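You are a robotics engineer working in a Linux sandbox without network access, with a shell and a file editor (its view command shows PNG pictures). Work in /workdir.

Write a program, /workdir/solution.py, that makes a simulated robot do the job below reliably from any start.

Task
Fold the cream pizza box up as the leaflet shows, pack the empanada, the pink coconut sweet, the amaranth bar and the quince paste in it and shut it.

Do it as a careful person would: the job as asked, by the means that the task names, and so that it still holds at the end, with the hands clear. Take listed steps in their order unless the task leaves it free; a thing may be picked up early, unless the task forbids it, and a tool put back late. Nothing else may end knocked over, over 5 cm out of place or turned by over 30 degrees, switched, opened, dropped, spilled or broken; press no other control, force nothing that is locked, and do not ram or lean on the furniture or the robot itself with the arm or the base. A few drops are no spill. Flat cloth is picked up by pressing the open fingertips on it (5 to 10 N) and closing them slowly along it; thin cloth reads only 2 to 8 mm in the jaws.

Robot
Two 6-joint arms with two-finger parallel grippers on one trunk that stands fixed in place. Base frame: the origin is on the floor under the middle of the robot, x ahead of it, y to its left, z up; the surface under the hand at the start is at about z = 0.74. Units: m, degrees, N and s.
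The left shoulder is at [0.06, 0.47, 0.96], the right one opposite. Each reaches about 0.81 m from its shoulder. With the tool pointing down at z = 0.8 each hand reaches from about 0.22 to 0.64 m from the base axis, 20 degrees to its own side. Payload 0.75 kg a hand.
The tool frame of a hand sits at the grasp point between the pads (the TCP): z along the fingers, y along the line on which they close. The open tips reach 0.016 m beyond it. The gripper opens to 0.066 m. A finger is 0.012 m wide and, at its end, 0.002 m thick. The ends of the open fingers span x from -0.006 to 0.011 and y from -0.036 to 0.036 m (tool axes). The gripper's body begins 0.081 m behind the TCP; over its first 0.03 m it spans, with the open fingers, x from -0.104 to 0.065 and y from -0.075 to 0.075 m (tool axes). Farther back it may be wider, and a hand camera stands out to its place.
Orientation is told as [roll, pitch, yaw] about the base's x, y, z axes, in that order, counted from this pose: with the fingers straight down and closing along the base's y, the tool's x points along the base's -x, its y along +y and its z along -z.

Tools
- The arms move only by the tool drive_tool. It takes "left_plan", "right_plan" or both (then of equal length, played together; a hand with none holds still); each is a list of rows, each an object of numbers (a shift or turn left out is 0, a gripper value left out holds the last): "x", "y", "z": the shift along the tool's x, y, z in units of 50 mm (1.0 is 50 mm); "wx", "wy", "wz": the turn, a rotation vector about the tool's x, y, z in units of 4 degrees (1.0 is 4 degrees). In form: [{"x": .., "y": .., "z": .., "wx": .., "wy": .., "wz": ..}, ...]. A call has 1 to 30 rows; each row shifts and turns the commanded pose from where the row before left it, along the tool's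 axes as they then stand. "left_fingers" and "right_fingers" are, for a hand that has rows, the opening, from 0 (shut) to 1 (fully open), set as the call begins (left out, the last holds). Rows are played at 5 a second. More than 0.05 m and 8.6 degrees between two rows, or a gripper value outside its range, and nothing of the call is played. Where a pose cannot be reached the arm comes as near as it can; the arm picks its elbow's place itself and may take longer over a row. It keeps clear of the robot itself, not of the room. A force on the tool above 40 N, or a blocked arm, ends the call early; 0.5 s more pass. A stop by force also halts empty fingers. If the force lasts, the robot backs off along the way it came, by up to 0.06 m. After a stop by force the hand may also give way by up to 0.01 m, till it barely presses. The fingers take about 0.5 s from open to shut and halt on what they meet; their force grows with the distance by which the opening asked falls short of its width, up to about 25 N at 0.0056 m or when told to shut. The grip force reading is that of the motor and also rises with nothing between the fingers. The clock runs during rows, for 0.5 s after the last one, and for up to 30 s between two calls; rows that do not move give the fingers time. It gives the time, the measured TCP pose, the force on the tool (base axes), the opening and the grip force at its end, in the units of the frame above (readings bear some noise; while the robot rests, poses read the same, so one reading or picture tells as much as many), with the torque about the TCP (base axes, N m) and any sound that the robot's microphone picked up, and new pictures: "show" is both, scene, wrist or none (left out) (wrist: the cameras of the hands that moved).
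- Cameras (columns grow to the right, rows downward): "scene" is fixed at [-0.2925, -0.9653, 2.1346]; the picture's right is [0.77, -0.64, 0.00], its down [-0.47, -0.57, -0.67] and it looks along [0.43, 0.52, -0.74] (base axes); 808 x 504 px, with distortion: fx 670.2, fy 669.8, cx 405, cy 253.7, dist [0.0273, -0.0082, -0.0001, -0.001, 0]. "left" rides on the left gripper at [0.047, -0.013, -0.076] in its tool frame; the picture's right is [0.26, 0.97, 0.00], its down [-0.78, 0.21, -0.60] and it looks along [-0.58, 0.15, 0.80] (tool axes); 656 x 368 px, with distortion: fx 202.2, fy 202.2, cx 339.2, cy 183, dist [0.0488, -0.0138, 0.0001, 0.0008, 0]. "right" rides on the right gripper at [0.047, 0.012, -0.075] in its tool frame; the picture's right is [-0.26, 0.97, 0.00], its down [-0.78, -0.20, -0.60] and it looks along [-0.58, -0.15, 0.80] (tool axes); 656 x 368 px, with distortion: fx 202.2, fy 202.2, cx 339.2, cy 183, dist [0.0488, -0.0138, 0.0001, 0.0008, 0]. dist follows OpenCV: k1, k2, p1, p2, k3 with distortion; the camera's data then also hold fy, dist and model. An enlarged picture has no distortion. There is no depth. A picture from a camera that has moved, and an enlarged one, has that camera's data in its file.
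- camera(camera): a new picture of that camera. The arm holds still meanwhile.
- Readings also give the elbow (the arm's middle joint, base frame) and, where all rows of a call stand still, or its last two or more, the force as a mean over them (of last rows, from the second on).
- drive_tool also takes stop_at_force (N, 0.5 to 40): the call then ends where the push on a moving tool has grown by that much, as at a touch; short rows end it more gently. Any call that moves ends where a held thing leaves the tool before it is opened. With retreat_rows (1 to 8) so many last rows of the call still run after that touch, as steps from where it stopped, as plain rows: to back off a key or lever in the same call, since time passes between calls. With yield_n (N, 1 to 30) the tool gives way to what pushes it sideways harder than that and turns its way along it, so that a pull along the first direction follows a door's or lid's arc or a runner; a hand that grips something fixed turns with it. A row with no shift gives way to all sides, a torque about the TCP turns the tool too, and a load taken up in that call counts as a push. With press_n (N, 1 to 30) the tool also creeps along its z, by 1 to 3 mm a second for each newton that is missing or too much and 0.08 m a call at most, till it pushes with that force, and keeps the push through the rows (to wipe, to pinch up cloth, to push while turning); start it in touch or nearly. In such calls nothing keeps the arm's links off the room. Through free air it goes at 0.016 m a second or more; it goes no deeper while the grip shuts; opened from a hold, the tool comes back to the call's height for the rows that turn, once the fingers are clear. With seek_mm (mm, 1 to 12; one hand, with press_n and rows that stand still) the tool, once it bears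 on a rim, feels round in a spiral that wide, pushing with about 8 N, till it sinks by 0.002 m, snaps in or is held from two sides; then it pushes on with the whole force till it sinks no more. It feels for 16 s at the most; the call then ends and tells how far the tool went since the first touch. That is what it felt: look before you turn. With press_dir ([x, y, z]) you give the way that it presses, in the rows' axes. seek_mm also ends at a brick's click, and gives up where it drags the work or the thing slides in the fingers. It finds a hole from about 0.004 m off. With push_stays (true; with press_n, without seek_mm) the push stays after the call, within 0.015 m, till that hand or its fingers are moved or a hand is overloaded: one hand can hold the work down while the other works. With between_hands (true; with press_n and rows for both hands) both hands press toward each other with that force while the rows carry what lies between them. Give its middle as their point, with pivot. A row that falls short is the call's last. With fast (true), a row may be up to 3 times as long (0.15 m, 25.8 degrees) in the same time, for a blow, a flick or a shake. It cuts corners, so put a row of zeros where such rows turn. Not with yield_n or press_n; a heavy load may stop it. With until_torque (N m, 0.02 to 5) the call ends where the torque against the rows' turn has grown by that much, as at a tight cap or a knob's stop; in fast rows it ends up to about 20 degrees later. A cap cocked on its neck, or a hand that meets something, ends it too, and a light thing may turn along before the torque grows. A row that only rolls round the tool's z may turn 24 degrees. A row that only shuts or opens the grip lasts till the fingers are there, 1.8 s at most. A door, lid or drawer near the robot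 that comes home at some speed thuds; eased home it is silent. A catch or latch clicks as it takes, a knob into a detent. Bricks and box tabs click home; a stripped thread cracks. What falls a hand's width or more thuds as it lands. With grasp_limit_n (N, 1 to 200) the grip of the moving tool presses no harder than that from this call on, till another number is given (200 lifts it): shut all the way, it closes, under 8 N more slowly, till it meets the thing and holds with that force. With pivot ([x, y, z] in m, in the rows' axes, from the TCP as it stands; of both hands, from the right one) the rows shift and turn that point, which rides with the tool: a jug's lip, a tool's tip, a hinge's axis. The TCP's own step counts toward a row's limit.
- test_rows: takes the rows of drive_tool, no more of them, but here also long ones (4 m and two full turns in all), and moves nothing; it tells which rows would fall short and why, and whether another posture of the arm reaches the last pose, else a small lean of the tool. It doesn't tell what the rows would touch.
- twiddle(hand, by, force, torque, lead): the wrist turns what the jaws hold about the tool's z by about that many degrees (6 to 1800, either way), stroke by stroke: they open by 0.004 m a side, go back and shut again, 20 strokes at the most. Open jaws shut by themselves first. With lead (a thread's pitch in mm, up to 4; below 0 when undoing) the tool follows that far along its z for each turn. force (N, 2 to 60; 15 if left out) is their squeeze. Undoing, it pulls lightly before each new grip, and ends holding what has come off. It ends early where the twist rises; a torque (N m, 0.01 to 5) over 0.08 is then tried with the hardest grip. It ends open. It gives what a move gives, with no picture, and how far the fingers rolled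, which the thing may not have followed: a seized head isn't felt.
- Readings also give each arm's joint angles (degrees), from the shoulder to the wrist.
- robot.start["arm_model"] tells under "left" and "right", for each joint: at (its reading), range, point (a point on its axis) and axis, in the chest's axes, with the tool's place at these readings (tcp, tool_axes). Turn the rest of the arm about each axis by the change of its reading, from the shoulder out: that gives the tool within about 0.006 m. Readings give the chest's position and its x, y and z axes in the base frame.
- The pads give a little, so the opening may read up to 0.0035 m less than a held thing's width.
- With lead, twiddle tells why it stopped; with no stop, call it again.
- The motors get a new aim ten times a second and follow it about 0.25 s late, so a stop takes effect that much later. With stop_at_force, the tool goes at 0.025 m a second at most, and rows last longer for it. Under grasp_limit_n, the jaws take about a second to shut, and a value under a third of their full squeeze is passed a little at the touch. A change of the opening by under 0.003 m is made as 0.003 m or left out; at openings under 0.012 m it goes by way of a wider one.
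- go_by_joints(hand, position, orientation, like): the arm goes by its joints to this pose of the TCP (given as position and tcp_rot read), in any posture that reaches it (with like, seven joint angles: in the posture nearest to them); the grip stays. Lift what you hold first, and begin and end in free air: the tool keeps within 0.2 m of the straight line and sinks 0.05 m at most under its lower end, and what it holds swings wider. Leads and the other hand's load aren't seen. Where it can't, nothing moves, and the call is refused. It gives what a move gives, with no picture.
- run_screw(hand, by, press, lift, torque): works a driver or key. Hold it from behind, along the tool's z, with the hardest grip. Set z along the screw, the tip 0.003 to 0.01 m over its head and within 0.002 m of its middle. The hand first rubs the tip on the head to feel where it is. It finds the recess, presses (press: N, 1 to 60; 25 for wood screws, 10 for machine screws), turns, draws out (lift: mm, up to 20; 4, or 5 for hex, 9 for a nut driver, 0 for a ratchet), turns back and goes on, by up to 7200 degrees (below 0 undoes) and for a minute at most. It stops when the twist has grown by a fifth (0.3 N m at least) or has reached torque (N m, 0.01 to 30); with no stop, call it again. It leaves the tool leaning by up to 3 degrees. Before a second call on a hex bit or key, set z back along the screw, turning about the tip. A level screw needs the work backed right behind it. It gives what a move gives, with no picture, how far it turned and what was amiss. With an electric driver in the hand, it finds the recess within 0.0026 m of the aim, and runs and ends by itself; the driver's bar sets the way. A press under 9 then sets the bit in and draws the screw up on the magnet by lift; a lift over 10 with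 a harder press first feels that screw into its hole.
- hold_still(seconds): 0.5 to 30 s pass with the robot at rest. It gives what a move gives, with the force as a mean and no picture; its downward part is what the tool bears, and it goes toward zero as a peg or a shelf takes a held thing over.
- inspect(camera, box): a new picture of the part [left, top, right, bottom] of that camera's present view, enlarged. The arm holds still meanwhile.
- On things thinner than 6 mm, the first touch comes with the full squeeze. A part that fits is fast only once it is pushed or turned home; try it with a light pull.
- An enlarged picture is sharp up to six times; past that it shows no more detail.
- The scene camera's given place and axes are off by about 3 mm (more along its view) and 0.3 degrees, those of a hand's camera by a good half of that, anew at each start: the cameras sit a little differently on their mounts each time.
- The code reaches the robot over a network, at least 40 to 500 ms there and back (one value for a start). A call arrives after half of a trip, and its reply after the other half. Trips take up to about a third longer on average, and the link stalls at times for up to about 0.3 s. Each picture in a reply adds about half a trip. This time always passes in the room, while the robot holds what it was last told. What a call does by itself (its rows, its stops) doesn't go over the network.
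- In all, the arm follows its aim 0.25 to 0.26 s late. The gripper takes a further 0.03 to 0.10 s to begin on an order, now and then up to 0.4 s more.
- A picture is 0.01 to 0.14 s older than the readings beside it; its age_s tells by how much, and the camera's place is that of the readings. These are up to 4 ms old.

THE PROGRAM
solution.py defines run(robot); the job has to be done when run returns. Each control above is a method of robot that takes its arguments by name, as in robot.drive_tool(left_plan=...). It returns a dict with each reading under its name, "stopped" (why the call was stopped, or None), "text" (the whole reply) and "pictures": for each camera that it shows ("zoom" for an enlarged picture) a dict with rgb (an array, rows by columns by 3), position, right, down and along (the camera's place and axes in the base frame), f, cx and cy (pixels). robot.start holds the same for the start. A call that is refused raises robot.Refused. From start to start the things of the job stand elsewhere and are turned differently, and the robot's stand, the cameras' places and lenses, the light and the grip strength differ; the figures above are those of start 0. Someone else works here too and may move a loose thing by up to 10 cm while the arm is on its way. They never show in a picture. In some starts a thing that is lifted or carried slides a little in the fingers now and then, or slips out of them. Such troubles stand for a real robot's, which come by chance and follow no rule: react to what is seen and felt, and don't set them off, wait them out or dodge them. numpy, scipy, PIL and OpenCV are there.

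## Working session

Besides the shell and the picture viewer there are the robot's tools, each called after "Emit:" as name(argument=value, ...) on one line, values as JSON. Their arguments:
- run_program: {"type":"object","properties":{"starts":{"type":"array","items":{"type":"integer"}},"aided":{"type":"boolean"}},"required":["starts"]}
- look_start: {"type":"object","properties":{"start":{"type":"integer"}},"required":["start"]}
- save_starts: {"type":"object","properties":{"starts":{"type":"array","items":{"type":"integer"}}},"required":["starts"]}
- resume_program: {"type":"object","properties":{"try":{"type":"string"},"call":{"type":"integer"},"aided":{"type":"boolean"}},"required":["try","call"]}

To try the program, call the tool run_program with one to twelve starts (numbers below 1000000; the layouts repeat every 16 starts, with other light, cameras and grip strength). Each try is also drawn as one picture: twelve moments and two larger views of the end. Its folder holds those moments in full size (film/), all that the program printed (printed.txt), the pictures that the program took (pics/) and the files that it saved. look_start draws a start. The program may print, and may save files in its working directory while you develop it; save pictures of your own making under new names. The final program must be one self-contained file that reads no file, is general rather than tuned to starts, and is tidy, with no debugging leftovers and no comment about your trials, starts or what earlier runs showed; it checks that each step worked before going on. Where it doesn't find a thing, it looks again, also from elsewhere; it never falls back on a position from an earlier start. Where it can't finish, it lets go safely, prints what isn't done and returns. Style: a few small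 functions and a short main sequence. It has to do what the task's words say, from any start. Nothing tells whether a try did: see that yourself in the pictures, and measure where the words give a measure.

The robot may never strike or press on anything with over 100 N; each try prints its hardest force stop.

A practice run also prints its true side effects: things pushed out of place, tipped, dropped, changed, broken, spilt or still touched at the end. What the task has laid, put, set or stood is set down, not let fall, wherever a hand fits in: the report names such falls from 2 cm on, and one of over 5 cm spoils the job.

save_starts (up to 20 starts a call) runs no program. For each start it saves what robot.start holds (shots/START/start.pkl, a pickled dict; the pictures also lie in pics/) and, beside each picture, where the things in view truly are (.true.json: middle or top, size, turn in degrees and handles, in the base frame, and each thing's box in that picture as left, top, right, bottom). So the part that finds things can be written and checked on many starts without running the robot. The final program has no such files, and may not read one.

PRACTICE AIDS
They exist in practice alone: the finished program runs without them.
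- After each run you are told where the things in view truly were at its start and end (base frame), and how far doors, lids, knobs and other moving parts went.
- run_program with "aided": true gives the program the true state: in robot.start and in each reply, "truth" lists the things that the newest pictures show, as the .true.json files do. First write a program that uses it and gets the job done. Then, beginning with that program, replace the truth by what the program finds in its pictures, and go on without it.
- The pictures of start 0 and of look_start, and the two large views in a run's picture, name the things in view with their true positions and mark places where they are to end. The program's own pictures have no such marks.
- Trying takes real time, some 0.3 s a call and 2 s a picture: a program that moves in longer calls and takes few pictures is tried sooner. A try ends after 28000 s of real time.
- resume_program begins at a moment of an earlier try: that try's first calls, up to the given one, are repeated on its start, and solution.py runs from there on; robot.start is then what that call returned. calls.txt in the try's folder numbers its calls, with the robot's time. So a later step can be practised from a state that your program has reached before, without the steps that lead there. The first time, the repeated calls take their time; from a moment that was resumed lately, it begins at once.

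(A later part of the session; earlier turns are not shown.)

```bash
cd /workdir && cat src/7_food.py src/8_main.py
```

```text
# ---------------------------------------------------------------- the food

def oblong(length, width):
    return np.array([(1, 1), (-1, 1), (-1, -1), (1, -1)]) * [length / 2, width / 2]


def arc(radii, span, y=0):
    return np.array([cs(angle) * radii + [0, y] for angle in range(0, span + 1, 15)])


# A tint is (red - green, green - blue) / red. Where the quince paste mirrors a lamp it is as pink as the sweet,
# and only its dark rim tells them apart.
TINTS = {'brown': [(0.19, 0.32), (0.28, 0.3), (0.33, 0.34)], 'yellow': [(0.11, 0.22), (0.16, 0.245)],
         'red': [(0.2, -0.11), (0.28, -0.15), (0.3, -0.06), (0.38, -0.04), (0.46, -0.02), (0.54, 0.02), (0.66, 0.07)],
         'wood and card': [(0.14, 0.17), (0.18, 0.19), (0.24, 0.19), (0.04, 0.05), (0.1, 0.1)]}
# Plain is the score of a plain sighting. The place is in the box; the hand's lean keeps it within reach.
Food = namedtuple('Food', 'name top symmetry colour dark plain place lean')
FOODS = [Food('empanada', arc([39.5, 37], 180, -18.5), 360, 'brown', None, 0.45, (-31, 35), 18),
         Food('amaranth bar', oblong(70, 36), 180, 'yellow', None, 0.25, (32, 38), 18),
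         Food('pink coconut sweet', arc([23, 23], 345), 1, 'red', False, 0.55, (-27, -36), 8),
         Food('quince paste', oblong(50, 36), 180, 'red', True, 0.6, (32, -35), 8)]
BOARD = 9
# Postures for looking over the table and into the box, as arguments of post().
OVER_TABLE = [(350, -290, 210, 180, 10, 0), (470, -290, 190, 180, 10, 0), (400, -200, 170, -90, 18, 90),
              (340, -260, 200, -60, 8, -40)]
OVER_BOX = [(0, -45, 130, -90, 0, 90), (35, -35, 90, -90, 8, 90), (-30, 0, 110, -90, 18, 90)]


def likeness(view, food, ground):
    """For points of a 2 mm grid, the chance that the picture shows this food there."""
    pixels = view.project(ground)
    seen = view.sample(view.clear, pixels) * (apply(inv(view.T), ground)[..., 2] > 25) * (ground[..., 0] > 250)
    red, green, blue = cv2.split(view.sample(cv2.GaussianBlur(view.rgb, (0, 0), 1), pixels))
    tint = np.stack([red - green, green - blue], -1) / (red[..., None] + 2)
    near = {colour: np.exp(-np.min([((tint - own) ** 2).sum(-1) for own in tints], axis=0) / 0.0015)
            for colour, tints in TINTS.items()}
    chance = seen * near[food.colour] / (sum(near.values()) + 1e-4)
    if food.dark is not None:
        chance *= (cv2.blur(chance * (tint[..., 0] > 0.47), (25, 25)) > 0.02) == food.dark
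    return chance.astype(np.float32)


def spot(view, food, near, reach):
    """How plainly the food is seen within reach of a point and on its level, and the pose of its underside."""
    steps = np.arange(-reach - 50, reach + 51, 2.0)
    table = likeness(view, food, np.stack([*np.meshgrid(steps, steps), np.full((len(steps),) * 2, 14)], -1) + near)
    fits = []
    for yaw in range(0, food.symmetry, 4):
        corners = np.round(8 * food.top @ turn(Z, yaw)[:2, :2].T + 400).astype(np.int32)
        shape = cv2.fillConvexPoly(np.zeros((51, 51), np.uint8), corners, 1, shift=4)
        around = cv2.dilate(shape, np.ones((13, 13))) - shape
        template = shape / shape.sum() - 1.5 * around / around.sum()
        _, best, _, cell = cv2.minMaxLoc(cv2.matchTemplate(table, template.astype(np.float32), cv2.TM_CCORR))
        fits.append((best, 2 * cell[0] - reach, 2 * cell[1] - reach, yaw))
    best, x, y, yaw = max(fits)
    return best, pose(near + [x, y, 0], turn(Z, yaw))


def locate(view, food, near, reach):
    """The food's pose, if it is fairly well seen just where it was expected or plainly seen within reach of that."""
    score, T = spot(view, food, near, 24)
    if score > 0.6 * food.plain and np.linalg.norm(T[:3, 3] - near) < 12:
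        return T
    score, T = spot(view, food, near, reach)
    return T if score > food.plain else None


def grasp(food, T, ahead):
    """Tool pose that takes the food across its width, with the camera looking roughly along a bearing."""
    turns = 90 if food.symmetry == 1 else 180
    look = turns * round((ahead - heading(T)) / turns)
    return post(T, 0, 0, 4.5, look + 180, food.lean, look)


def hover(arm, box, food):
    """Find the food and stop above it, where it is seen to lie still; give its pose, or None."""
    for lookout in 2 * ([post(on_table(0, 0), *each) for each in OVER_TABLE] + [post(box.T, *each) for each in OVER_BOX]):
        arm.travel(lookout, 130, grip=66)
        T, ahead = locate(arm.view(), food, np.array([450, -210, TABLE + BOARD]), 280), 30
        if T is not None and gap(T, box.T)[0] < 165:
            ahead = heading(box.T) + 90
        for _ in range(3):
            if T is None:
                break
            goal = grasp(food, T, ahead)
            arm.travel(up(goal, 55), 90)
            T, ahead = locate(arm.view(), food, T[:3, 3], 120), heading(-goal)
            if T is not None and gap(grasp(food, T, ahead), goal)[0] < 15:
                return T
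    return None


def holding(arm):
    return 12 < arm.width < 58


def take(arm, food, T, margin):
    """Feel with the open fingers for the level that the food lies on and take it gently; give the pose
    in which it was taken, or None if something is under a fingertip."""
    goal = grasp(food, T, heading(-arm.goal))
    arm.move([up(goal, 35), up(goal, 18)], step=8, grip=np.ptp(food.top[:, 1]) + margin, rest=1)
    for height in range(14, -11, -4):
        before = arm.T[2, 3]
        arm.move(up(goal, height), rest=1)
        if arm.T[2, 3] > max(before - 1.5, arm.goal[2, 3] + 2):
            break
    if arm.T[2, 3] > goal[2, 3] + 2:
        return arm.move(up(goal, 55), step=8)
    if arm.T[2, 3] < goal[2, 3] - 7:
        goal = up(goal @ pose([-4, 0, 0]), -7.5)
    arm.move(goal, rest=1)
    arm.move(goal, grip=0, limit=4, rest=7)
    arm.move(up(goal, 30), step=8)
    return goal


def set_down(arm, T):
    """Lower the hand, let go and draw back; tell whether it held something till then."""
    arm.move(up(T, 10), step=10)
    arm.move(T, step=3, rest=1)
    held = holding(arm)
    arm.move(T, grip=arm.width + 8, rest=3)
    arm.move([T @ pose([0, 0, -30]), up(T @ pose([0, 0, -30]), 45)], step=10)
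    return held


def seat(box, food, z=3, v=None):
    return box.T @ pose([food.place[0], food.place[1] if v is None else v, z], turn(Z, 90))


def put(arm, box, food):
    """Carry the food low, lift it only to pass the front wall, see how it sits in the fingers and set it down."""
    at = lambda z, v=None: grasp(food, seat(box, food, z, v), heading(box.T) + 90)
    inside = food.top[:, 0].max() - 59
    if confirm(arm, box) and apply(inv(box.T), arm.T[:3, 3])[1] < -140:
        path = [at(39, -145), at(67, -140)]
    else:
        path = [up(arm.goal, at(67)[2, 3] - arm.goal[2, 3])]
    if holding(arm):
        arm.move(path + [at(67, inside), at(47, inside)], step=18)
    if holding(arm):
        require(confirm(arm, box), 'the box is not where it was')
        above = seat(box, food, 47, inside)[:3, 3]
        seen = locate(arm.view(), food, above, 24)
        slip = np.zeros(3) if seen is None else (seen[:3, 3] - above - (arm.T - at(47, inside))[:3, 3]) * [1, 1, 0]
        shift = pose(-unit(slip) * max(np.linalg.norm(slip) - 7, 0))
        arm.move(shift @ at(47), step=18)
        if holding(arm) and set_down(arm, shift @ at(3)):
            box.contents.add(food.name)


def well_placed(box, food, T):
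    """Whether food with this pose lies in the box, clear of the wings, the flap and the places of the food to come."""
    outline = lambda each, T: apply(inv(box.T) @ T, np.insert(each.top, 2, 0, axis=1))[:, :2].astype(np.float32)
    to_come = [each for each in FOODS if each.name not in box.contents | {food.name}]
    overlaps = [cv2.intersectConvexConvex(outline(food, T), outline(each, seat(box, each)))[0] for each in to_come]
    u, v = outline(food, T).T
    return np.abs(u).max() < 72 and -70 < v.min() and v.max() < 88 and sum(overlaps) < 30


def packed(view, box, food):
    T = locate(view, food, seat(box, food)[:3, 3], 110)
    return T is not None and well_placed(box, food, T)


def missing(arm, box, foods):
    """Which of these foods are not seen to be packed from any of several places."""
    for stance in OVER_BOX:
        if foods:
            arm.travel(post(box.T, *stance), grip=66)
            require(confirm(arm, box), 'the box is not where it was')
            view = arm.view()
            foods = [food for food in foods if not packed(view, box, food)]
    return foods


def carry(arm, box, food, taken):
    """Put the food into the box, or else back where it was taken."""
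    box.contents.discard(food.name)
    try:
        put(arm, box, food)
    except Mishap:
        if holding(arm):
            arm.travel(up(taken, 30), 90)
            set_down(arm, taken)
        raise


def pack_one(arm, box, food):
    """Move the food until it is seen to be packed, or is felt to be set down in the box and seen nowhere else."""
    for margin, lean in zip((24, 24, 24, 14, 10, 10), food.lean - np.array([0, 0, 8, 8, 12, 0])):
        food = food._replace(lean=lean)
        T = hover(arm, box, food)
        if T is None:
            return require(food.name in box.contents, f'the {food.name} cannot be found')
        if well_placed(box, food, T):
            return box.contents.add(food.name)
        taken = take(arm, food, T, margin)
        if taken is not None:
            carry(arm, box, food, taken)
            if food.name in box.contents and (packed(arm.view(), box, food) or not missing(arm, box, [food])):
                return
    raise Mishap(f'the {food.name} is not in the box')

# ---------------------------------------------------------------- the steps

SIDES_PLACE, FRONT_PLACE, ROLL_PLACE, LID_PLACE = on_table(400, 125), on_table(385, 45), on_table(385, 20), on_table(395, -45)


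def bend(box, name, least, action, tries=3):
    """Work on a panel until it is seen to stand at the least angle; action is told how often it has failed."""
    for failures in range(tries):
        if box[name] >= least:
            return
        box.working = [name]
        action(failures)
    require(box[name] >= least, f'the {name} does not stay folded')


def calibrate_left(left, right, box):
    park(right)
    calibrate(left, box, 30, 4)
    bring(left, box, SIDES_PLACE, (25, 8))
    calibrate(left, box, 30)


def calibrate_right(left, right, box):
    bring(left, box, SIDES_PLACE)
    park(left)
    calibrate(right, box, 0.7)
    right.calibrated, before = False, box.copy()
    require(look(left, box) and gap(box.T, before.T)[0] < 6, 'the blank has been moved')
    right.calibrated = True
    box.adopt(before)


def fold_sides(left, right, box):
    bring(left, box, SIDES_PLACE)
    park(right)
    bend(box, 'right side', 8, lambda again: crimp(left, box, 'right side', again, 1, 55))
    bend(box, 'left side', 8, lambda again: crimp(left, box, 'left side', again, -1, 30))
    bring(left, box, SIDES_PLACE, (13, 4))
    left.travel(post(box.T, -20, 130, 100, 90, 10, -90))
    hold(right, box, -65, 22)
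    bend(box, 'left side', 74, lambda again: sweep(left, box, 'left side', -1, 139 + 4 * again, 25, 58, 8, 8))
    bend(box, 'right side', 74, lambda again: sweep(left, box, 'right side', 1, 139 + 4 * again, 25, 60, 15, -17))
    for wall in ('left', 'right'):
        bend(box, f'{wall} back ear', 50, lambda _: turn_ear(left, box, wall, 135, 38))


def fold_front_ears(left, right, box):
    bring(left, box, FRONT_PLACE)
    hold(left, box, 42, 15)
    for wall in ('left', 'right'):
        box.expect(f'{wall} back ear', 68, 6)
    bend(box, 'inner wall', 22, lambda again: crimp(right, box, 'inner wall', again, -1, most=38, pitch=12), 6)
    for wall in ('left', 'right'):
        bend(box, f'{wall} front ear', 68, lambda again: turn_ear(right, box, wall, 135 + 5 * again, 42))
        nudge(right, box, wall)
    hold(left, box, 42, 24, 24)
    bend(box, 'inner wall', 68, lambda _: curl_front(right, box))


def fold_front(left, right, box):
    if clicked(left):
        return
    bring(left, box, ROLL_PLACE)
    hold(left, box, 42, 24, 24)
    try:
        roll_front(right, box)
        press_front(left, right, box)
    finally:
        for name, angle in (LOCKED if clicked(left) else SPRUNG).items():
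            box.expect(name, angle, *((0.7, 0) if clicked(left) else (6, 2)))


def fold_back_ears(left, right, box):
    bring(left, box, ROLL_PLACE, (20, 6))
    left.travel(post(box.T, -40, 160, 100, 90, 20), 90)
    hold(right, box, -8, 20, lean=32)
    for wall in ('left', 'right'):
        bend(box, f'{wall} back ear', 82, lambda again: pinch_ear(left, box, wall, 150 + 5 * again))


def fold_lid_panels(left, right, box):
    bring(left, box, LID_PLACE)
    park(right)
    bend(box, 'right wing', 8, lambda again: crimp(left, box, 'right wing', again, 1, 240))
    bend(box, 'flap', 8, lambda again: crimp(left, box, 'flap', again, 1))
    bend(box, 'left wing', 8, lambda again: crimp(left, box, 'left wing', again, -1, 240))
    bring(left, box, LID_PLACE, (13, 4))
    left.travel(post(box.T, 0, 300, 100, 90, 10))
    hold(right, box, 146, 27, 66, 33)
    bend(box, 'left wing', 89, lambda again: sweep(left, box, 'left wing', 1, 155 + 5 * again, 5, 248, 8, 4))
    bend(box, 'right wing', 89, lambda again: sweep(left, box, 'right wing', -1, 149 + 5 * again, 5, 245, 15, -15))
    bend(box, 'flap', 48, lambda again: sweep(left, box, 'flap', 1, 104 + 5 * again, 10))
    left.travel(post(box.T, 0, 300, 100, 90, 10))


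def open_lid(left, right, box):
    if box['back wall'] < 5:
        bring(left, box, LID_PLACE, (18, 6))
        left.travel(post(box.T, 0, 300, 100, 90, 10))
    hold(right, box, 10, 15, lean=28)
    bend(box, 'back wall', 14, lambda _: lift_lid(left, box))
    bend(box, 'back wall', 35, lambda _: prop_lid(left, box))
    inspect(right, box)


def pack(left, right, box):
    park(left)
    right.travel(post(box.T, 0, -70, 150, -90, 18, 90), grip=66)
    inspect(right, box)
    if not box.contents:
        bring(right, box, LID_PLACE, (30, 10))
    for food in FOODS:
        if food.name not in box.contents:
            pack_one(right, box, food)
    for food in missing(right, box, FOODS):
        pack_one(right, box, food)


def shut(left, right, box):
    box.working = ['back wall', 'lid']
    if box['back wall'] + box['lid'] < 150:
        swing_lid(left, right, box)
        tuck_lid(left, right, box)
    else:
        hold(right, box, -45, 8, z=52)
    right.move(up(right.T, 120), step=12)
    for name, angle in (('back wall', 88), ('lid', 92), ('flap', 86)):
        box.expect(name, angle, 4)
    right.wait(10)
    inspect(right, box)
    require(box['back wall'] > 82 and box['back wall'] + box['lid'] > 175, 'the lid does not stay shut')


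STEPS = [(calibrate_left, 'bringing the blank within reach'), (calibrate_right, 'calibrating both arms'),
         (fold_sides, 'the side walls and back ears'), (fold_front_ears, 'the front ears'), (fold_front, 'the front wall'),
         (fold_back_ears, 'squaring the back ears'), (fold_lid_panels, 'the wings and the flap'), (open_lid, 'the back wall'),
         (pack, 'packing'), (shut, 'shutting the lid')]


def withdraw(left, right):
    """Let go, draw both hands back along their fingers and park them."""
    for arm in (left, right):
        with suppress(Mishap):
            arm.move(arm.T, grip=arm.width + 20, limit=200, rest=2)
            arm.move(arm.T @ pose([0, 0, -50]), step=10)
    for arm in (left, right):
        with suppress(Mishap):
            park(arm)


def attempt(step, left, right, box):
    """Do a step; after a mishap let go, look afresh and try again."""
    for failures in range(4):
        try:
            if failures and step is not calibrate_left:
                find(left, box)
            step(left, right, box)
            return True
        except Mishap as mishap:
            print(f'{step.__name__}: {mishap}')
            withdraw(left, right)
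    return False


def run(robot):
    left, right = Arm(robot, 'left'), Arm(robot, 'right')
    left.other, right.other = right, left
    box = Box(on_table(430, 100))
    for done, (step, _) in enumerate(STEPS):
        if not attempt(step, left, right, box):
            return print('Not done: ' + '; '.join(words for _, words in STEPS[done:]))
    withdraw(left, right)
    print('The box is folded, packed and shut.')
```

```bash
cd /workdir && cat src/3_view.py src/4_box.py src/5_look.py
```

```text
# ---------------------------------------------------------------- pictures

WOOD = np.array([1.0, 0.77, 0.585])


def white_balance(views):
    """Gains that give the wooden table its standard colour, from pictures of it with the blank on it."""
    ground, colours = np.stack(np.meshgrid(np.arange(290, 590, 4.0), np.arange(-140, 400, 4.0), [TABLE]), -1)[:, :, 0], []
    for view in views:
        pixels = view.project(ground)
        colour, ahead = view.sample(view.raw, pixels), apply(inv(view.T), ground)[..., 2] > 25
        colours.append(colour[ahead & (view.sample(view.clear, pixels) > 0.99) & (colour.max(-1) < 245) & (colour[..., 0] > 50)])
    colours = np.vstack(colours)
    require(len(colours) > 1000, 'the table is not seen')
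    colours /= colours[:, :1]
    blue, split = colours[:, 2], np.median(colours[:, 2])
    for _ in range(8):
        split = (np.median(blue[blue < split]) + np.median(blue[blue >= split])) / 2
    return WOOD / np.median(colours[blue < split], axis=0)


class View:
    """A picture, with its camera's corrected pose and a measure of how much each pixel looks like card."""

    def __init__(self, picture, gains, correction=np.eye(4), mount=np.eye(4)):
        axes = Rotation.from_matrix(np.array([picture[k] for k in ('right', 'down', 'along')]).T).as_matrix()
        self.read = pose(1000 * np.array(picture['position']), axes)
        self.T = correction @ self.read @ mount
        self.focal = np.array([picture['f'], picture.get('fy', picture['f'])])
        self.centre = np.array([picture['cx'], picture['cy']])
        self.distortion = picture.get('dist', np.zeros(5))
        self.raw = cv2.GaussianBlur(picture['rgb'].astype(np.float32), (0, 0), 0.6)
        self.balance(gains)

    def balance(self, gains):
        self.rgb = (self.raw * gains).astype(np.float32)
        red, blue = self.rgb[..., 0], self.rgb[..., 2]
        self.card = blue - 0.5 * red
        self.light = cv2.GaussianBlur(red, (0, 0), 4) + 20
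        robot = (red < np.where(blue > 0.72 * red, 0.42, 0.3) * np.percentile(red, 95)).astype(np.uint8)
        robot = cv2.morphologyEx(robot, cv2.MORPH_OPEN, np.ones((5, 5)))
        self.clear = 1 - cv2.dilate(robot, np.ones((7, 7))).astype(np.float32)

    def project(self, points):
        local = apply(inv(self.T), points)
        x, y = np.moveaxis(local[..., :2] / np.maximum(local[..., 2:], 1), -1, 0)
        k1, k2, p1, p2 = self.distortion[:4]
        r = np.minimum(x * x + y * y, 4.5)
        scale = 1 + k1 * r + k2 * r * r
        x, y = x * scale + 2 * p1 * x * y + p2 * (r + 2 * x * x), y * scale + 2 * p2 * x * y + p1 * (r + 2 * y * y)
        return np.stack([x, y], -1) * self.focal + self.centre

    @staticmethod
    def sample(image, pixels):
        flat = np.clip(pixels, -9, 9999).reshape(-1, pixels.shape[-2], 2).astype(np.float32)
        values = cv2.remap(image, flat, None, cv2.INTER_LINEAR) if len(flat) else np.zeros(0)
        return values.reshape(pixels.shape[:-1] + image.shape[2:])


# ---------------------------------------------------------------- the box

def mirrored(half):
    return half + [(-u, v) for u, v in reversed(half)]


def list_panels():
    """Each panel of the flat blank: its parent, a point on its crease, its outward bearing and its outline."""
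    panels = {
        'floor': (None, (0, 0), 0, mirrored([(81.5, -86.5), (81.5, 86.7)])),
        'front wall': ('floor', (0, -86.5), -90, mirrored([(82.6, -135.6), (82.6, -86.5)])),
        'wall top': ('front wall', (0, -135.6), -90, mirrored([(78.7, -142.4), (78.7, -135.6)])),
        'inner wall': ('wall top', (0, -142.4), -90, mirrored(
            [(28, -190.8), (28, -193.8), (61, -193.8), (61, -190.8), (75.5, -190.8), (78.7, -142.4)])),
        'back wall': ('floor', (0, 86.7), 90, mirrored([(81.5, 86.7), (81.5, 135.6)])),
        'lid': ('back wall', (0, 135.6), 90, mirrored([(77.3, 135.6), (77.3, 299)])),
        'flap': ('lid', (0, 299), 90, mirrored([(72.3, 299), (60.9, 339.2)])),
    }
    for name, s in (('left', -1), ('right', 1)):
        out, side = 90 - 90 * s, f'{name} side'
        placed = lambda outline: [(s * u, v) for u, v in outline[::s]]
        panels[side] = ('floor', (s * 81.5, 0), out, placed([(81.5, -83.2), (130.7, -83.2), (130.7, 83.2), (81.5, 83.2)]))
        panels[f'{name} front ear'] = (side, (s * 106, -83.2), -90, placed(
            [(84.5, -83.2), (84.5, -144.2), (118.6, -144.2), (128.7, -123.5), (128.7, -83.2)]))
        panels[f'{name} back ear'] = (side, (s * 106, 83.2), 90, placed(
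            [(84.5, 83.2), (128.7, 83.2), (128.7, 119), (118.6, 138.6), (84.5, 138.6)]))
        panels[f'{name} wing'] = ('lid', (s * 77.3, 217), out, placed(
            [(77.3, 140.2), (88, 143.8), (98, 152.2), (109, 168), (118, 186), (118, 275), (77.3, 291.5)]))
    return panels


PANELS = list_panels()
NAMES = list(PANELS)
PARENTS = [NAMES.index(parent) if parent else -1 for parent, *_ in PANELS.values()]
CREASES = [(np.r_[point, 1.5], np.cross(np.r_[cs(out), 0], Z)) for _, point, out, _ in PANELS.values()]


def draw_blank():
    blank = np.full((1400, 1400), -1, np.int16)
    for i, (*_, outline) in enumerate(PANELS.values()):
        cv2.fillPoly(blank, [np.round(2 * np.array(outline) + 700).astype(np.int32)], i)
    return blank


BLANK = draw_blank()


def panel_at(points):
    """Which panel holds these points of the flat blank; -1 for none."""
    cells = np.clip(np.round(2 * points[..., :2] + 700), 0, 1399).astype(int)
    return BLANK[cells[..., 1], cells[..., 0]]


def list_edges():
    """Short pieces of the outlines: panel, middle, half the piece, outward normal, and the crease it lies on or 0."""
    edges = []
    for i, (*_, outline) in enumerate(PANELS.values()):
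        corners = np.c_[outline, np.full(len(outline), 1.5)]
        for a, b in zip(corners, np.roll(corners, -1, axis=0)):
            count, out = round(np.linalg.norm(b - a) / 11), np.cross(unit(b - a), Z)
            for k in range(count):
                middle = a + (b - a) * (k + 0.5) / count
                j = panel_at(middle + 1.2 * out)
                crease = max(i, j) if j >= 0 and PARENTS[max(i, j)] == min(i, j) else 0
                edges.append((i, middle, (b - a) / count / 2, out, crease))
    return [np.array(column) for column in zip(*edges)]


EDGES = list_edges()


OFFSETS = np.arange(-40, 40.1, 0.5)
Fit = namedtuple('Fit', 'score found spread support')


class Box:
    """What is believed about the box: its pose, each crease's angle, the doubt about that angle,
    its slack, by which it may change between two looks, which panels are being worked on and what it holds."""

    def __init__(self, T):
        self.T, self.angles, self.working, self.contents = T, np.zeros(len(NAMES)), [], set()
        self.doubts, self.slacks = np.full(len(NAMES), 0.3), np.zeros(len(NAMES))

    def __getitem__(self, name):
        return self.angles[NAMES.index(name)]

    def copy(self):
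        return deepcopy(self)

    def adopt(self, other):
        self.T, self.angles, self.doubts = on_table(*other.T[:2, 3], heading(other.T)), other.angles, other.doubts

    def expect(self, name, angle=None, doubt=10, slack=2):
        i = NAMES.index(name)
        self.angles[i], self.doubts[i], self.slacks[i] = self.angles[i] if angle is None else angle, doubt, slack

    def frames(self):
        """For each panel, the pose that takes its points from the flat blank to where they are."""
        frames = [self.T]
        for parent, crease, angle in zip(PARENTS[1:], CREASES[1:], self.angles[1:]):
            frames.append(frames[parent] @ about(*crease, angle))
        return np.array(frames)

    def depths(self, eye, rays):
        """How far each ray from the eye goes till it meets each panel."""
        depths = []
        for i, frame in enumerate(self.frames()):
            start, along = apply(inv(frame), eye), rays @ frame[:3, :3]
            depth = (1.5 - start[2]) / np.where(np.abs(along[:, 2]) < 1e-6, 1e-6, along[:, 2])
            depths.append(np.where((depth > 0) & (panel_at(start + depth[:, None] * along) == i), depth, np.inf))
        return np.array(depths).T

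    def outline(self, eye):
        """The pieces of edge seen from the eye: panel, middle, half the piece, outward direction, and
        whether card gives way to something else there (1), the reverse (-1), or only the shade changes (0)."""
        panel, middle, half, out, crease = EDGES
        frames = self.frames()[panel]
        half, out = (np.einsum('nij,nj->ni', frames[:, :3, :3], v) for v in (half, out))
        middle = np.einsum('nij,nj->ni', frames[:, :3, :3], middle) + frames[:, :3, 3]
        ray = unit(middle - eye)
        slant = -(ray * frames[:, :3, 2]).sum(1)
        facing = np.sign(slant)[:, None] * frames[:, :3, 2]
        cut = (crease == 0) & ((ray * out).sum(1) < -0.25)
        across = unit(np.cross(half, ray))
        across *= np.sign((across * (out - cut[:, None] * facing)).sum(1))[:, None]
        inset = np.where((crease > 0) & (slant > 0), 1.5 * np.tan(np.radians(self.angles[crease].clip(0, 110)) / 2), 0)
        near = middle + 1.5 * facing - inset[:, None] * out
        others = np.arange(len(NAMES)) != panel[:, None]
        front = np.where(others, self.depths(eye, unit(near - eye)), np.inf).min(1)
        seen = front > np.linalg.norm(near - eye, axis=1) - 1
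        backed = np.isfinite(np.where(others, self.depths(eye, unit(middle + 3.5 * across - eye)), np.inf).min(1))
        faces = seen & (cut | (np.abs(slant) > 0.15)) & ((crease == 0) | (self.angles[crease] > 35))
        rims = seen & cut & backed & (self.angles[panel] > 10)
        kind = np.where(cut | ~backed, 1, 0)
        return [np.concatenate([a[faces], b[rims]]) for a, b in zip(
            (panel, near, half, across, kind), (panel, middle - 1.5 * facing, half, across, -kind))]

    def motions(self, panel, points):
        """How points on the panels move per mm or degree of the pose and of each crease."""
        frames, motions = self.frames(), np.zeros((len(panel), 6 + len(NAMES), 3))
        motions[:, :3] = self.T[:3, :3].T
        motions[:, 3:6] = np.radians(np.cross(self.T[:3, :3].T, (points - self.T[:3, 3])[:, None]))
        while panel.any():
            for i in set(panel) - {0}:
                pivot, axis = apply(frames[i], CREASES[i][0]), frames[i][:3, :3] @ CREASES[i][1]
                motions[panel == i, 6 + i] = np.radians(np.cross(axis, points[panel == i] - pivot))
            panel = np.take(PARENTS, panel).clip(0)
        return motions

    def evidence(self, view):
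        """For each piece of edge in view: the log odds of its lying at each offset across itself, how the
        offset changes with the pose and the angles, its panel and its kind."""
        pieces = self.outline(view.T[:3, 3])
        pixel = view.project(pieces[1])
        along = view.project(pieces[1] + pieces[2]) - pixel
        keep = (np.abs(pixel / view.rgb.shape[1::-1] - 0.5) < 0.53).all(1) & (np.linalg.norm(along, axis=1) > 1.2)
        keep &= apply(inv(view.T), pieces[1])[:, 2] > 25
        panel, middle, _, across, kind, pixel, along = (a[keep] for a in (*pieces, pixel, along))
        normal = unit(along[:, ::-1] * [1, -1])
        normal *= np.sign(((view.project(middle + across) - pixel) * normal).sum(1))[:, None]
        spots = (pixel[:, None, None] + np.linspace(-0.8, 0.8, 5)[:, None, None] * along[:, None, None]
                 + OFFSETS[:, None] * normal[:, None, None])
        reach = 1.1 * normal[:, None, None]
        step = (view.sample(view.card, spots - reach) - view.sample(view.card, spots + reach)).mean(1)
        step /= view.sample(view.light, spots).mean(1) + 1
        step = np.where(kind[:, None] == 0, 0.6 * np.abs(step), kind[:, None] * step)
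        odds = np.log(0.4 + (np.maximum(step, 0) / 0.045) ** 2) * np.where(kind == 0, 0.4, 1)[:, None]
        odds *= view.sample(view.clear, spots).min(1) > 0.99
        moved = view.project(middle[:, None] + 0.1 * self.motions(panel, middle)) - pixel[:, None]
        return odds, (moved * normal[:, None]).sum(2) / 0.1, panel, kind

    def track(self, views, play, blurs=(1, 0.4, 0.1)):
        """Fit the pose, which may be off by play (three shifts, three turns), and the angles to pictures."""
        doubts, change = np.r_[play, self.doubts], np.zeros(6 + len(NAMES))
        for blur in blurs:
            odds, slopes, panel, kind = (np.concatenate(a) for a in zip(*[self.evidence(view) for view in views]))
            if len(odds) < 8:
                return Fit(-99, 0, np.diag(np.square(play)), np.zeros(len(NAMES)))
            step = scan(odds, slopes, -change, doubts, blur)
            step, weights, information = polish(odds, slopes, -change, doubts, blur, step)
            self.T, self.angles, change = self.T @ twist(step), self.angles + step[6:], change + step
        spread, at = np.linalg.inv(information), odds[np.arange(len(odds)), cell(slopes @ step)]
        self.doubts = np.sqrt(np.diag(spread))[6:]
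        counted = (at != 0) & (kind != 0)
        hits, pieces = (np.bincount(panel[counted], w[counted], len(NAMES)) for w in (weights > 0.25, np.ones(len(at))))
        score = rate(odds, slopes, step[None], np.ones(len(odds)))[0] - surprise(change, doubts)
        return Fit(score, hits.sum() / (pieces.sum() + 4), spread[:6, :6], hits / (pieces + 2))

    def searched(self, view, reach, turns):
        """A copy, moved to where its silhouette best fits the card seen on the table."""
        def grid(half):
            steps = np.arange(-half, half + 1, 4.0)
            return np.stack([*np.meshgrid(steps, steps), np.zeros((len(steps),) * 2)], -1)

        eye, size = view.T[:3, 3], 400
        ground = grid(size) + self.T[:3, 3]
        shape = np.isfinite(self.depths(eye, unit(ground.reshape(-1, 3) - eye))).any(1).reshape(ground.shape[:2])
        around = cv2.dilate(shape.astype(np.uint8), np.ones((13, 13))) - shape
        template = (shape / shape.sum() - around / around.sum()).astype(np.float32)
        like_card = np.clip((view.card / view.light - 0.17) / 0.08, -1, 1) * view.clear
        ground = grid(size + reach) + self.T[:3, 3]
        table = view.sample(like_card, view.project(ground)) * (apply(inv(view.T), ground)[..., 2] > 25)
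        fits = []
        for yaw in range(-turns, turns + 1, 3):
            turned = cv2.warpAffine(template, cv2.getRotationMatrix2D((size / 4, size / 4), -yaw, 1), template.shape)
            _, best, _, cell = cv2.minMaxLoc(cv2.matchTemplate(table, turned, cv2.TM_CCORR))
            fits.append((best, yaw, *(self.T[:2, 3] + 4 * np.array(cell) - reach)))
        _, yaw, x, y = max(fits)
        moved = self.copy()
        moved.T = on_table(x, y, heading(self.T) + yaw)
        return moved


def cell(offsets):
    return np.clip(np.round((offsets - OFFSETS[0]) * 2), 0, len(OFFSETS) - 1).astype(int)


def surprise(change, doubts):
    return 3 * np.log1p((change / doubts) ** 2 / 5).sum(-1)


def rate(odds, slopes, trials, widths):
    """How well trial changes of state lay the edges where the picture has them, each edge blurred by a width."""
    rows, levels = np.arange(len(odds)), 0.9 * 1.5 ** np.arange(7)
    blurred = np.array([cv2.GaussianBlur(np.exp(odds), (0, 1), 2 * level) for level in levels])
    table = np.log(blurred[np.abs(np.log(widths[:, None] / levels)).argmin(1), rows]).clip(None, 2.2)
    table[:, [0, -1]] = 0
    return 0.5 * table[rows, cell(trials @ slopes.T)].sum(1)


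def scan(odds, slopes, prior, doubts, blur):
    """Try out places on the table, then each crease's angle in turn, allowing for what is not settled yet."""
    change, loose = np.zeros(len(doubts)), doubts * blur
    creases = [[i] for i in range(6, len(doubts)) if np.abs(slopes[:, i] * doubts[i]).max() > 1]
    for group in [[0, 1, 5]] + creases:
        grid = np.stack(np.meshgrid(*[np.linspace(-3, 3, 91 if len(group) == 1 else 21)] * len(group)), -1)
        trials = np.tile(change, (grid.size // len(group), 1))
        trials[:, group] += grid.reshape(-1, len(group)) * doubts[group] * max(blur, 0.4)
        loose[group] *= 0.12
        widths = np.sqrt(((slopes * loose) ** 2).sum(1) + 0.8)
        change = trials[(rate(odds, slopes, trials, widths) - surprise(trials - prior, doubts)).argmax()]
    return change


def polish(odds, slopes, prior, doubts, blur, change):
    """Settle all of the state together on the nearest edges. Also gives each edge's weight and the information."""
    tilt = np.linalg.norm((slopes * doubts * blur)[:, 2:5], axis=1)
    for share in (1, 0.7, 0.5, 0.3, 0.2, 0.1, 0, 0):
        width, miss = (1 + share * (1.5 + tilt))[:, None], OFFSETS - (slopes @ change)[:, None]
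        belief = (np.exp(odds) - 1.2).clip(0, 400) * np.exp(-0.5 * (miss / width) ** 2) / (5 * width)
        belief /= belief.sum(1, keepdims=True) + 1.5
        information = slopes.T @ (slopes * belief.sum(1)[:, None]) / 2 + np.diag(doubts ** -2.0)
        pull = slopes.T @ (belief * miss).sum(1) / 2 + (prior - change) / doubts ** 2
        change = change + np.linalg.solve(information, pull)
    return change, belief.sum(1), information


# ---------------------------------------------------------------- looking

# Postures for calibration, as arguments of post(): spread so that every joint's error shows.
STANCES = {
    'left': [(390, 20, 140, 135, 35, 90), (370, 180, 140, 45, 40, 60), (400, 190, 110, 45, 40, 30),
             (300, 320, 80, 90, 40, 30), (370, 120, 110, -135, 35, 30), (370, 230, 80, 135, 15, -30),
             (410, 250, 80, 0, 35, -60), (420, 290, 140, 90, 40, -90), (300, 140, 80, -90, 40, -90)],
    'right': [(360, 90, 140, -90, 40, -90), (360, -40, 80, -45, 40, 0), (390, -200, 110, -90, 40, 30),
              (340, -20, 80, 135, 15, 30), (420, 10, 110, -135, 35, 60), (430, 70, 80, -90, 40, 60),
              (360, 0, 140, -45, 40, 60), (300, -60, 80, 0, 25, 90), (430, -60, 80, 180, 35, 90)]}


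def post(T, u, v, z, toward, lean, look=None):
    """Tool pose with the middle between the tips at (u, v, z) of T, the wrist leaning toward one bearing
    and the camera looking toward another, by default the same."""
    R = turn(Z, toward) @ turn(Y, lean) @ turn(Z, 0 if look is None else look - toward) @ DOWN
    return T @ pose(np.array([u, v, z + 6 * np.sin(np.radians(lean))]) - R @ TIP, R)


def park(arm):
    """Move a hand out of the other's way, with its camera on the working place."""
    arm.travel(post(on_table(320, 20 + 270 * arm.side), 0, 0, 240, 100 * arm.side, 30, -70 * arm.side), grip=66)


def sight(arm, q, view, blank):
    """Fit the blank closely to a picture. If it is plainly seen, give the joints, the camera in the tool's frame,
    and the blank in the camera's frame with its spread."""
    fit = blank.track([view], [3, 3, 3, 1, 1, 1])
    if fit.found > 0.6 and np.trace(fit.spread[:3, :3]) < 8:
        return q, inv(arm.fk(q)) @ view.read, inv(view.T) @ blank.T, fit.spread
    return None


def adjust(arm, box, place, play, sights):
    """Fit the arm's joint offsets, its base, its camera's seat and the blank, which is within play of a place,
    to the sights; tell how many of them agree."""
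    require(len(sights) >= 4, f'the {arm.hand} camera does not make out the blank')
    shoulder = pose(arm.pivots[1])
    doubts = np.r_[[3] * 6, 5, 5, 5, 0.35, 0.35, 0.35, 1.5, 1.5, 1.5, 0.2, 0.2, 0.2, play, play, play / 4]
    floor = np.diag([0.25, 0.25, 0.25, 0.07, 0.07, 0.07]) ** 2

    def misfit(x):
        arm.offsets, arm.base, arm.mount = x[:6], shoulder @ twist(x[6:12]) @ inv(shoulder), twist(x[12:18])
        box.T = place @ pose([x[18], x[19], 0], turn(Z, x[20]))
        errors = [np.linalg.solve(np.linalg.cholesky(spread + floor),
                                  untwist(inv(arm.true(q) @ camera @ arm.mount @ blank) @ box.T))
                  for q, camera, blank, spread in sights]
        return np.concatenate(errors + [x / doubts])

    x = np.zeros(len(doubts))
    for loss in ('soft_l1', 'cauchy'):
        x = least_squares(misfit, x, x_scale=doubts, loss=loss).x
    errors = np.sqrt((misfit(x)[:-len(doubts)].reshape(-1, 6) ** 2).mean(1))
    return (errors < 2).sum()


def calibrate(arm, box, play, least=6):
    """Calibrate an arm and its camera on the flat blank, whose place is known to within play."""
    arm.offsets, arm.base, arm.mount, arm.calibrated, shots, sights = np.zeros(6), np.eye(4), np.eye(4), False, [], []
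    for stance in STANCES[arm.hand]:
        arm.travel(post(on_table(0, 0), *stance), 100, grip=66)
        shots.append((arm.q, arm.view()))
    arm.gains = white_balance([view for _, view in shots])
    for q, view in shots:
        view.balance(arm.gains)
        anywhere = play > 5 and not sights
        blank = box.searched(view, *((240, 180) if anywhere else (60, 12)))
        blank.track([view], [8, 8, 8, 3, 3, 3])
        sights += filter(None, [sight(arm, q, view, blank)])
        if anywhere and sights:
            box.adopt(blank)
    place = box.T
    adjust(arm, box, place, play, sights)
    for q, view in shots:
        view.T = arm.true(q) @ inv(arm.fk(q)) @ view.read @ arm.mount
    sights = list(filter(None, [sight(arm, q, view, box.copy()) for q, view in shots]))
    require(adjust(arm, box, place, play, sights) >= least, f'the pictures of the {arm.hand} camera do not agree')
    arm.calibrated = True


def perceive(arm, box):
    """The share of the box's edges that both hand cameras find, and the state of the box that fits them best."""
    def fitted(start, shift, blurs=(1, 0.4, 0.1), cost=0):
        seen = start.copy()
        fit = seen.track(views, [shift, shift, 0.8, 0.2, 0.2, shift / 3], blurs)
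        return fit.score - cost, fit, seen

    views, prior = [each.view() for each in (arm, arm.other) if each.calibrated], box.copy()
    prior.doubts = np.minimum(np.hypot(box.doubts, box.slacks), np.maximum(box.doubts, 5.5))
    best = lambda results: max(results, key=lambda result: result[0])
    score, fit, seen = best([fitted(prior, 2.5), fitted(prior, 8, cost=2)])
    if fit.found < 0.5:
        moved = [prior.searched(view, 120, 36) for view in views]
        score, fit, seen = best([(score, fit, seen)] + [fitted(start, 8, cost=12) for start in moved])
    for i in [i for i in map(NAMES.index, box.working) if box.doubts[i] >= 6 and fit.support[i] < 0.35]:
        results, start = [(score, fit, seen)], seen.copy()
        start.doubts = prior.doubts.copy()
        for start.angles[i] in np.arange(0, min(box.angles[i] + 80, 170), 18):
            start.doubts[i] = 7
            results.append(fitted(start, 2, (1, 0.2), cost=4))
        score, fit, seen = best(results)
    return fit.found, seen


def look(arm, box):
    """Bring the belief about the box up to date; tell whether it was found."""
    found, seen = perceive(arm, box)
    if found > 0.35:
        box.adopt(seen)
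    return found > 0.35


def find(arm, box):
    """Look for the box from high up, from several places."""
    for name in box.working:
        box.expect(name, doubt=12)
    for x, y, toward, lean, looking in ((350, 120, 120, 15, -20), (330, 200, 90, 25, -60), (300, 50, 160, 20, 30)):
        arm.travel(post(on_table(x, 20 + y * arm.side), 0, 0, 240, toward * arm.side, lean, looking * arm.side), 240, grip=66)
        if look(arm, box):
            return
    raise Mishap('the box cannot be found')


def approach(arm, box, goal, height=110, **options):
    """Go to goal() from above, having seen from there that the box is still in its place."""
    for _ in range(3):
        T = goal()
        arm.travel(up(T, max(TABLE + height - T[2, 3], 0)), height, **options)
        if not look(arm, box):
            inspect(arm, box, height + 40)
        if gap(T, goal())[0] < 15:
            return arm.move(goal())
    raise Mishap('the box does not keep its place')


def inspect(arm, box, height=110):
    """Rise and see what has come of the work; rise further if the box is not made out."""
    for rise in (max(TABLE + height - arm.goal[2, 3], 0), 50):
        arm.move(up(arm.goal, rise))
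        if look(arm, box):
            return
    raise Mishap('the box is not where it was')


def confirm(arm, box):
    """Look from too near to measure well: keep the belief unless the box has plainly been moved."""
    found, seen = perceive(arm, box)
    if (gap(box.T, seen.T) < (11, 4)).all():
        return found > 0.15
    if found > 0.35:
        box.adopt(seen)
    return found > 0.35
```

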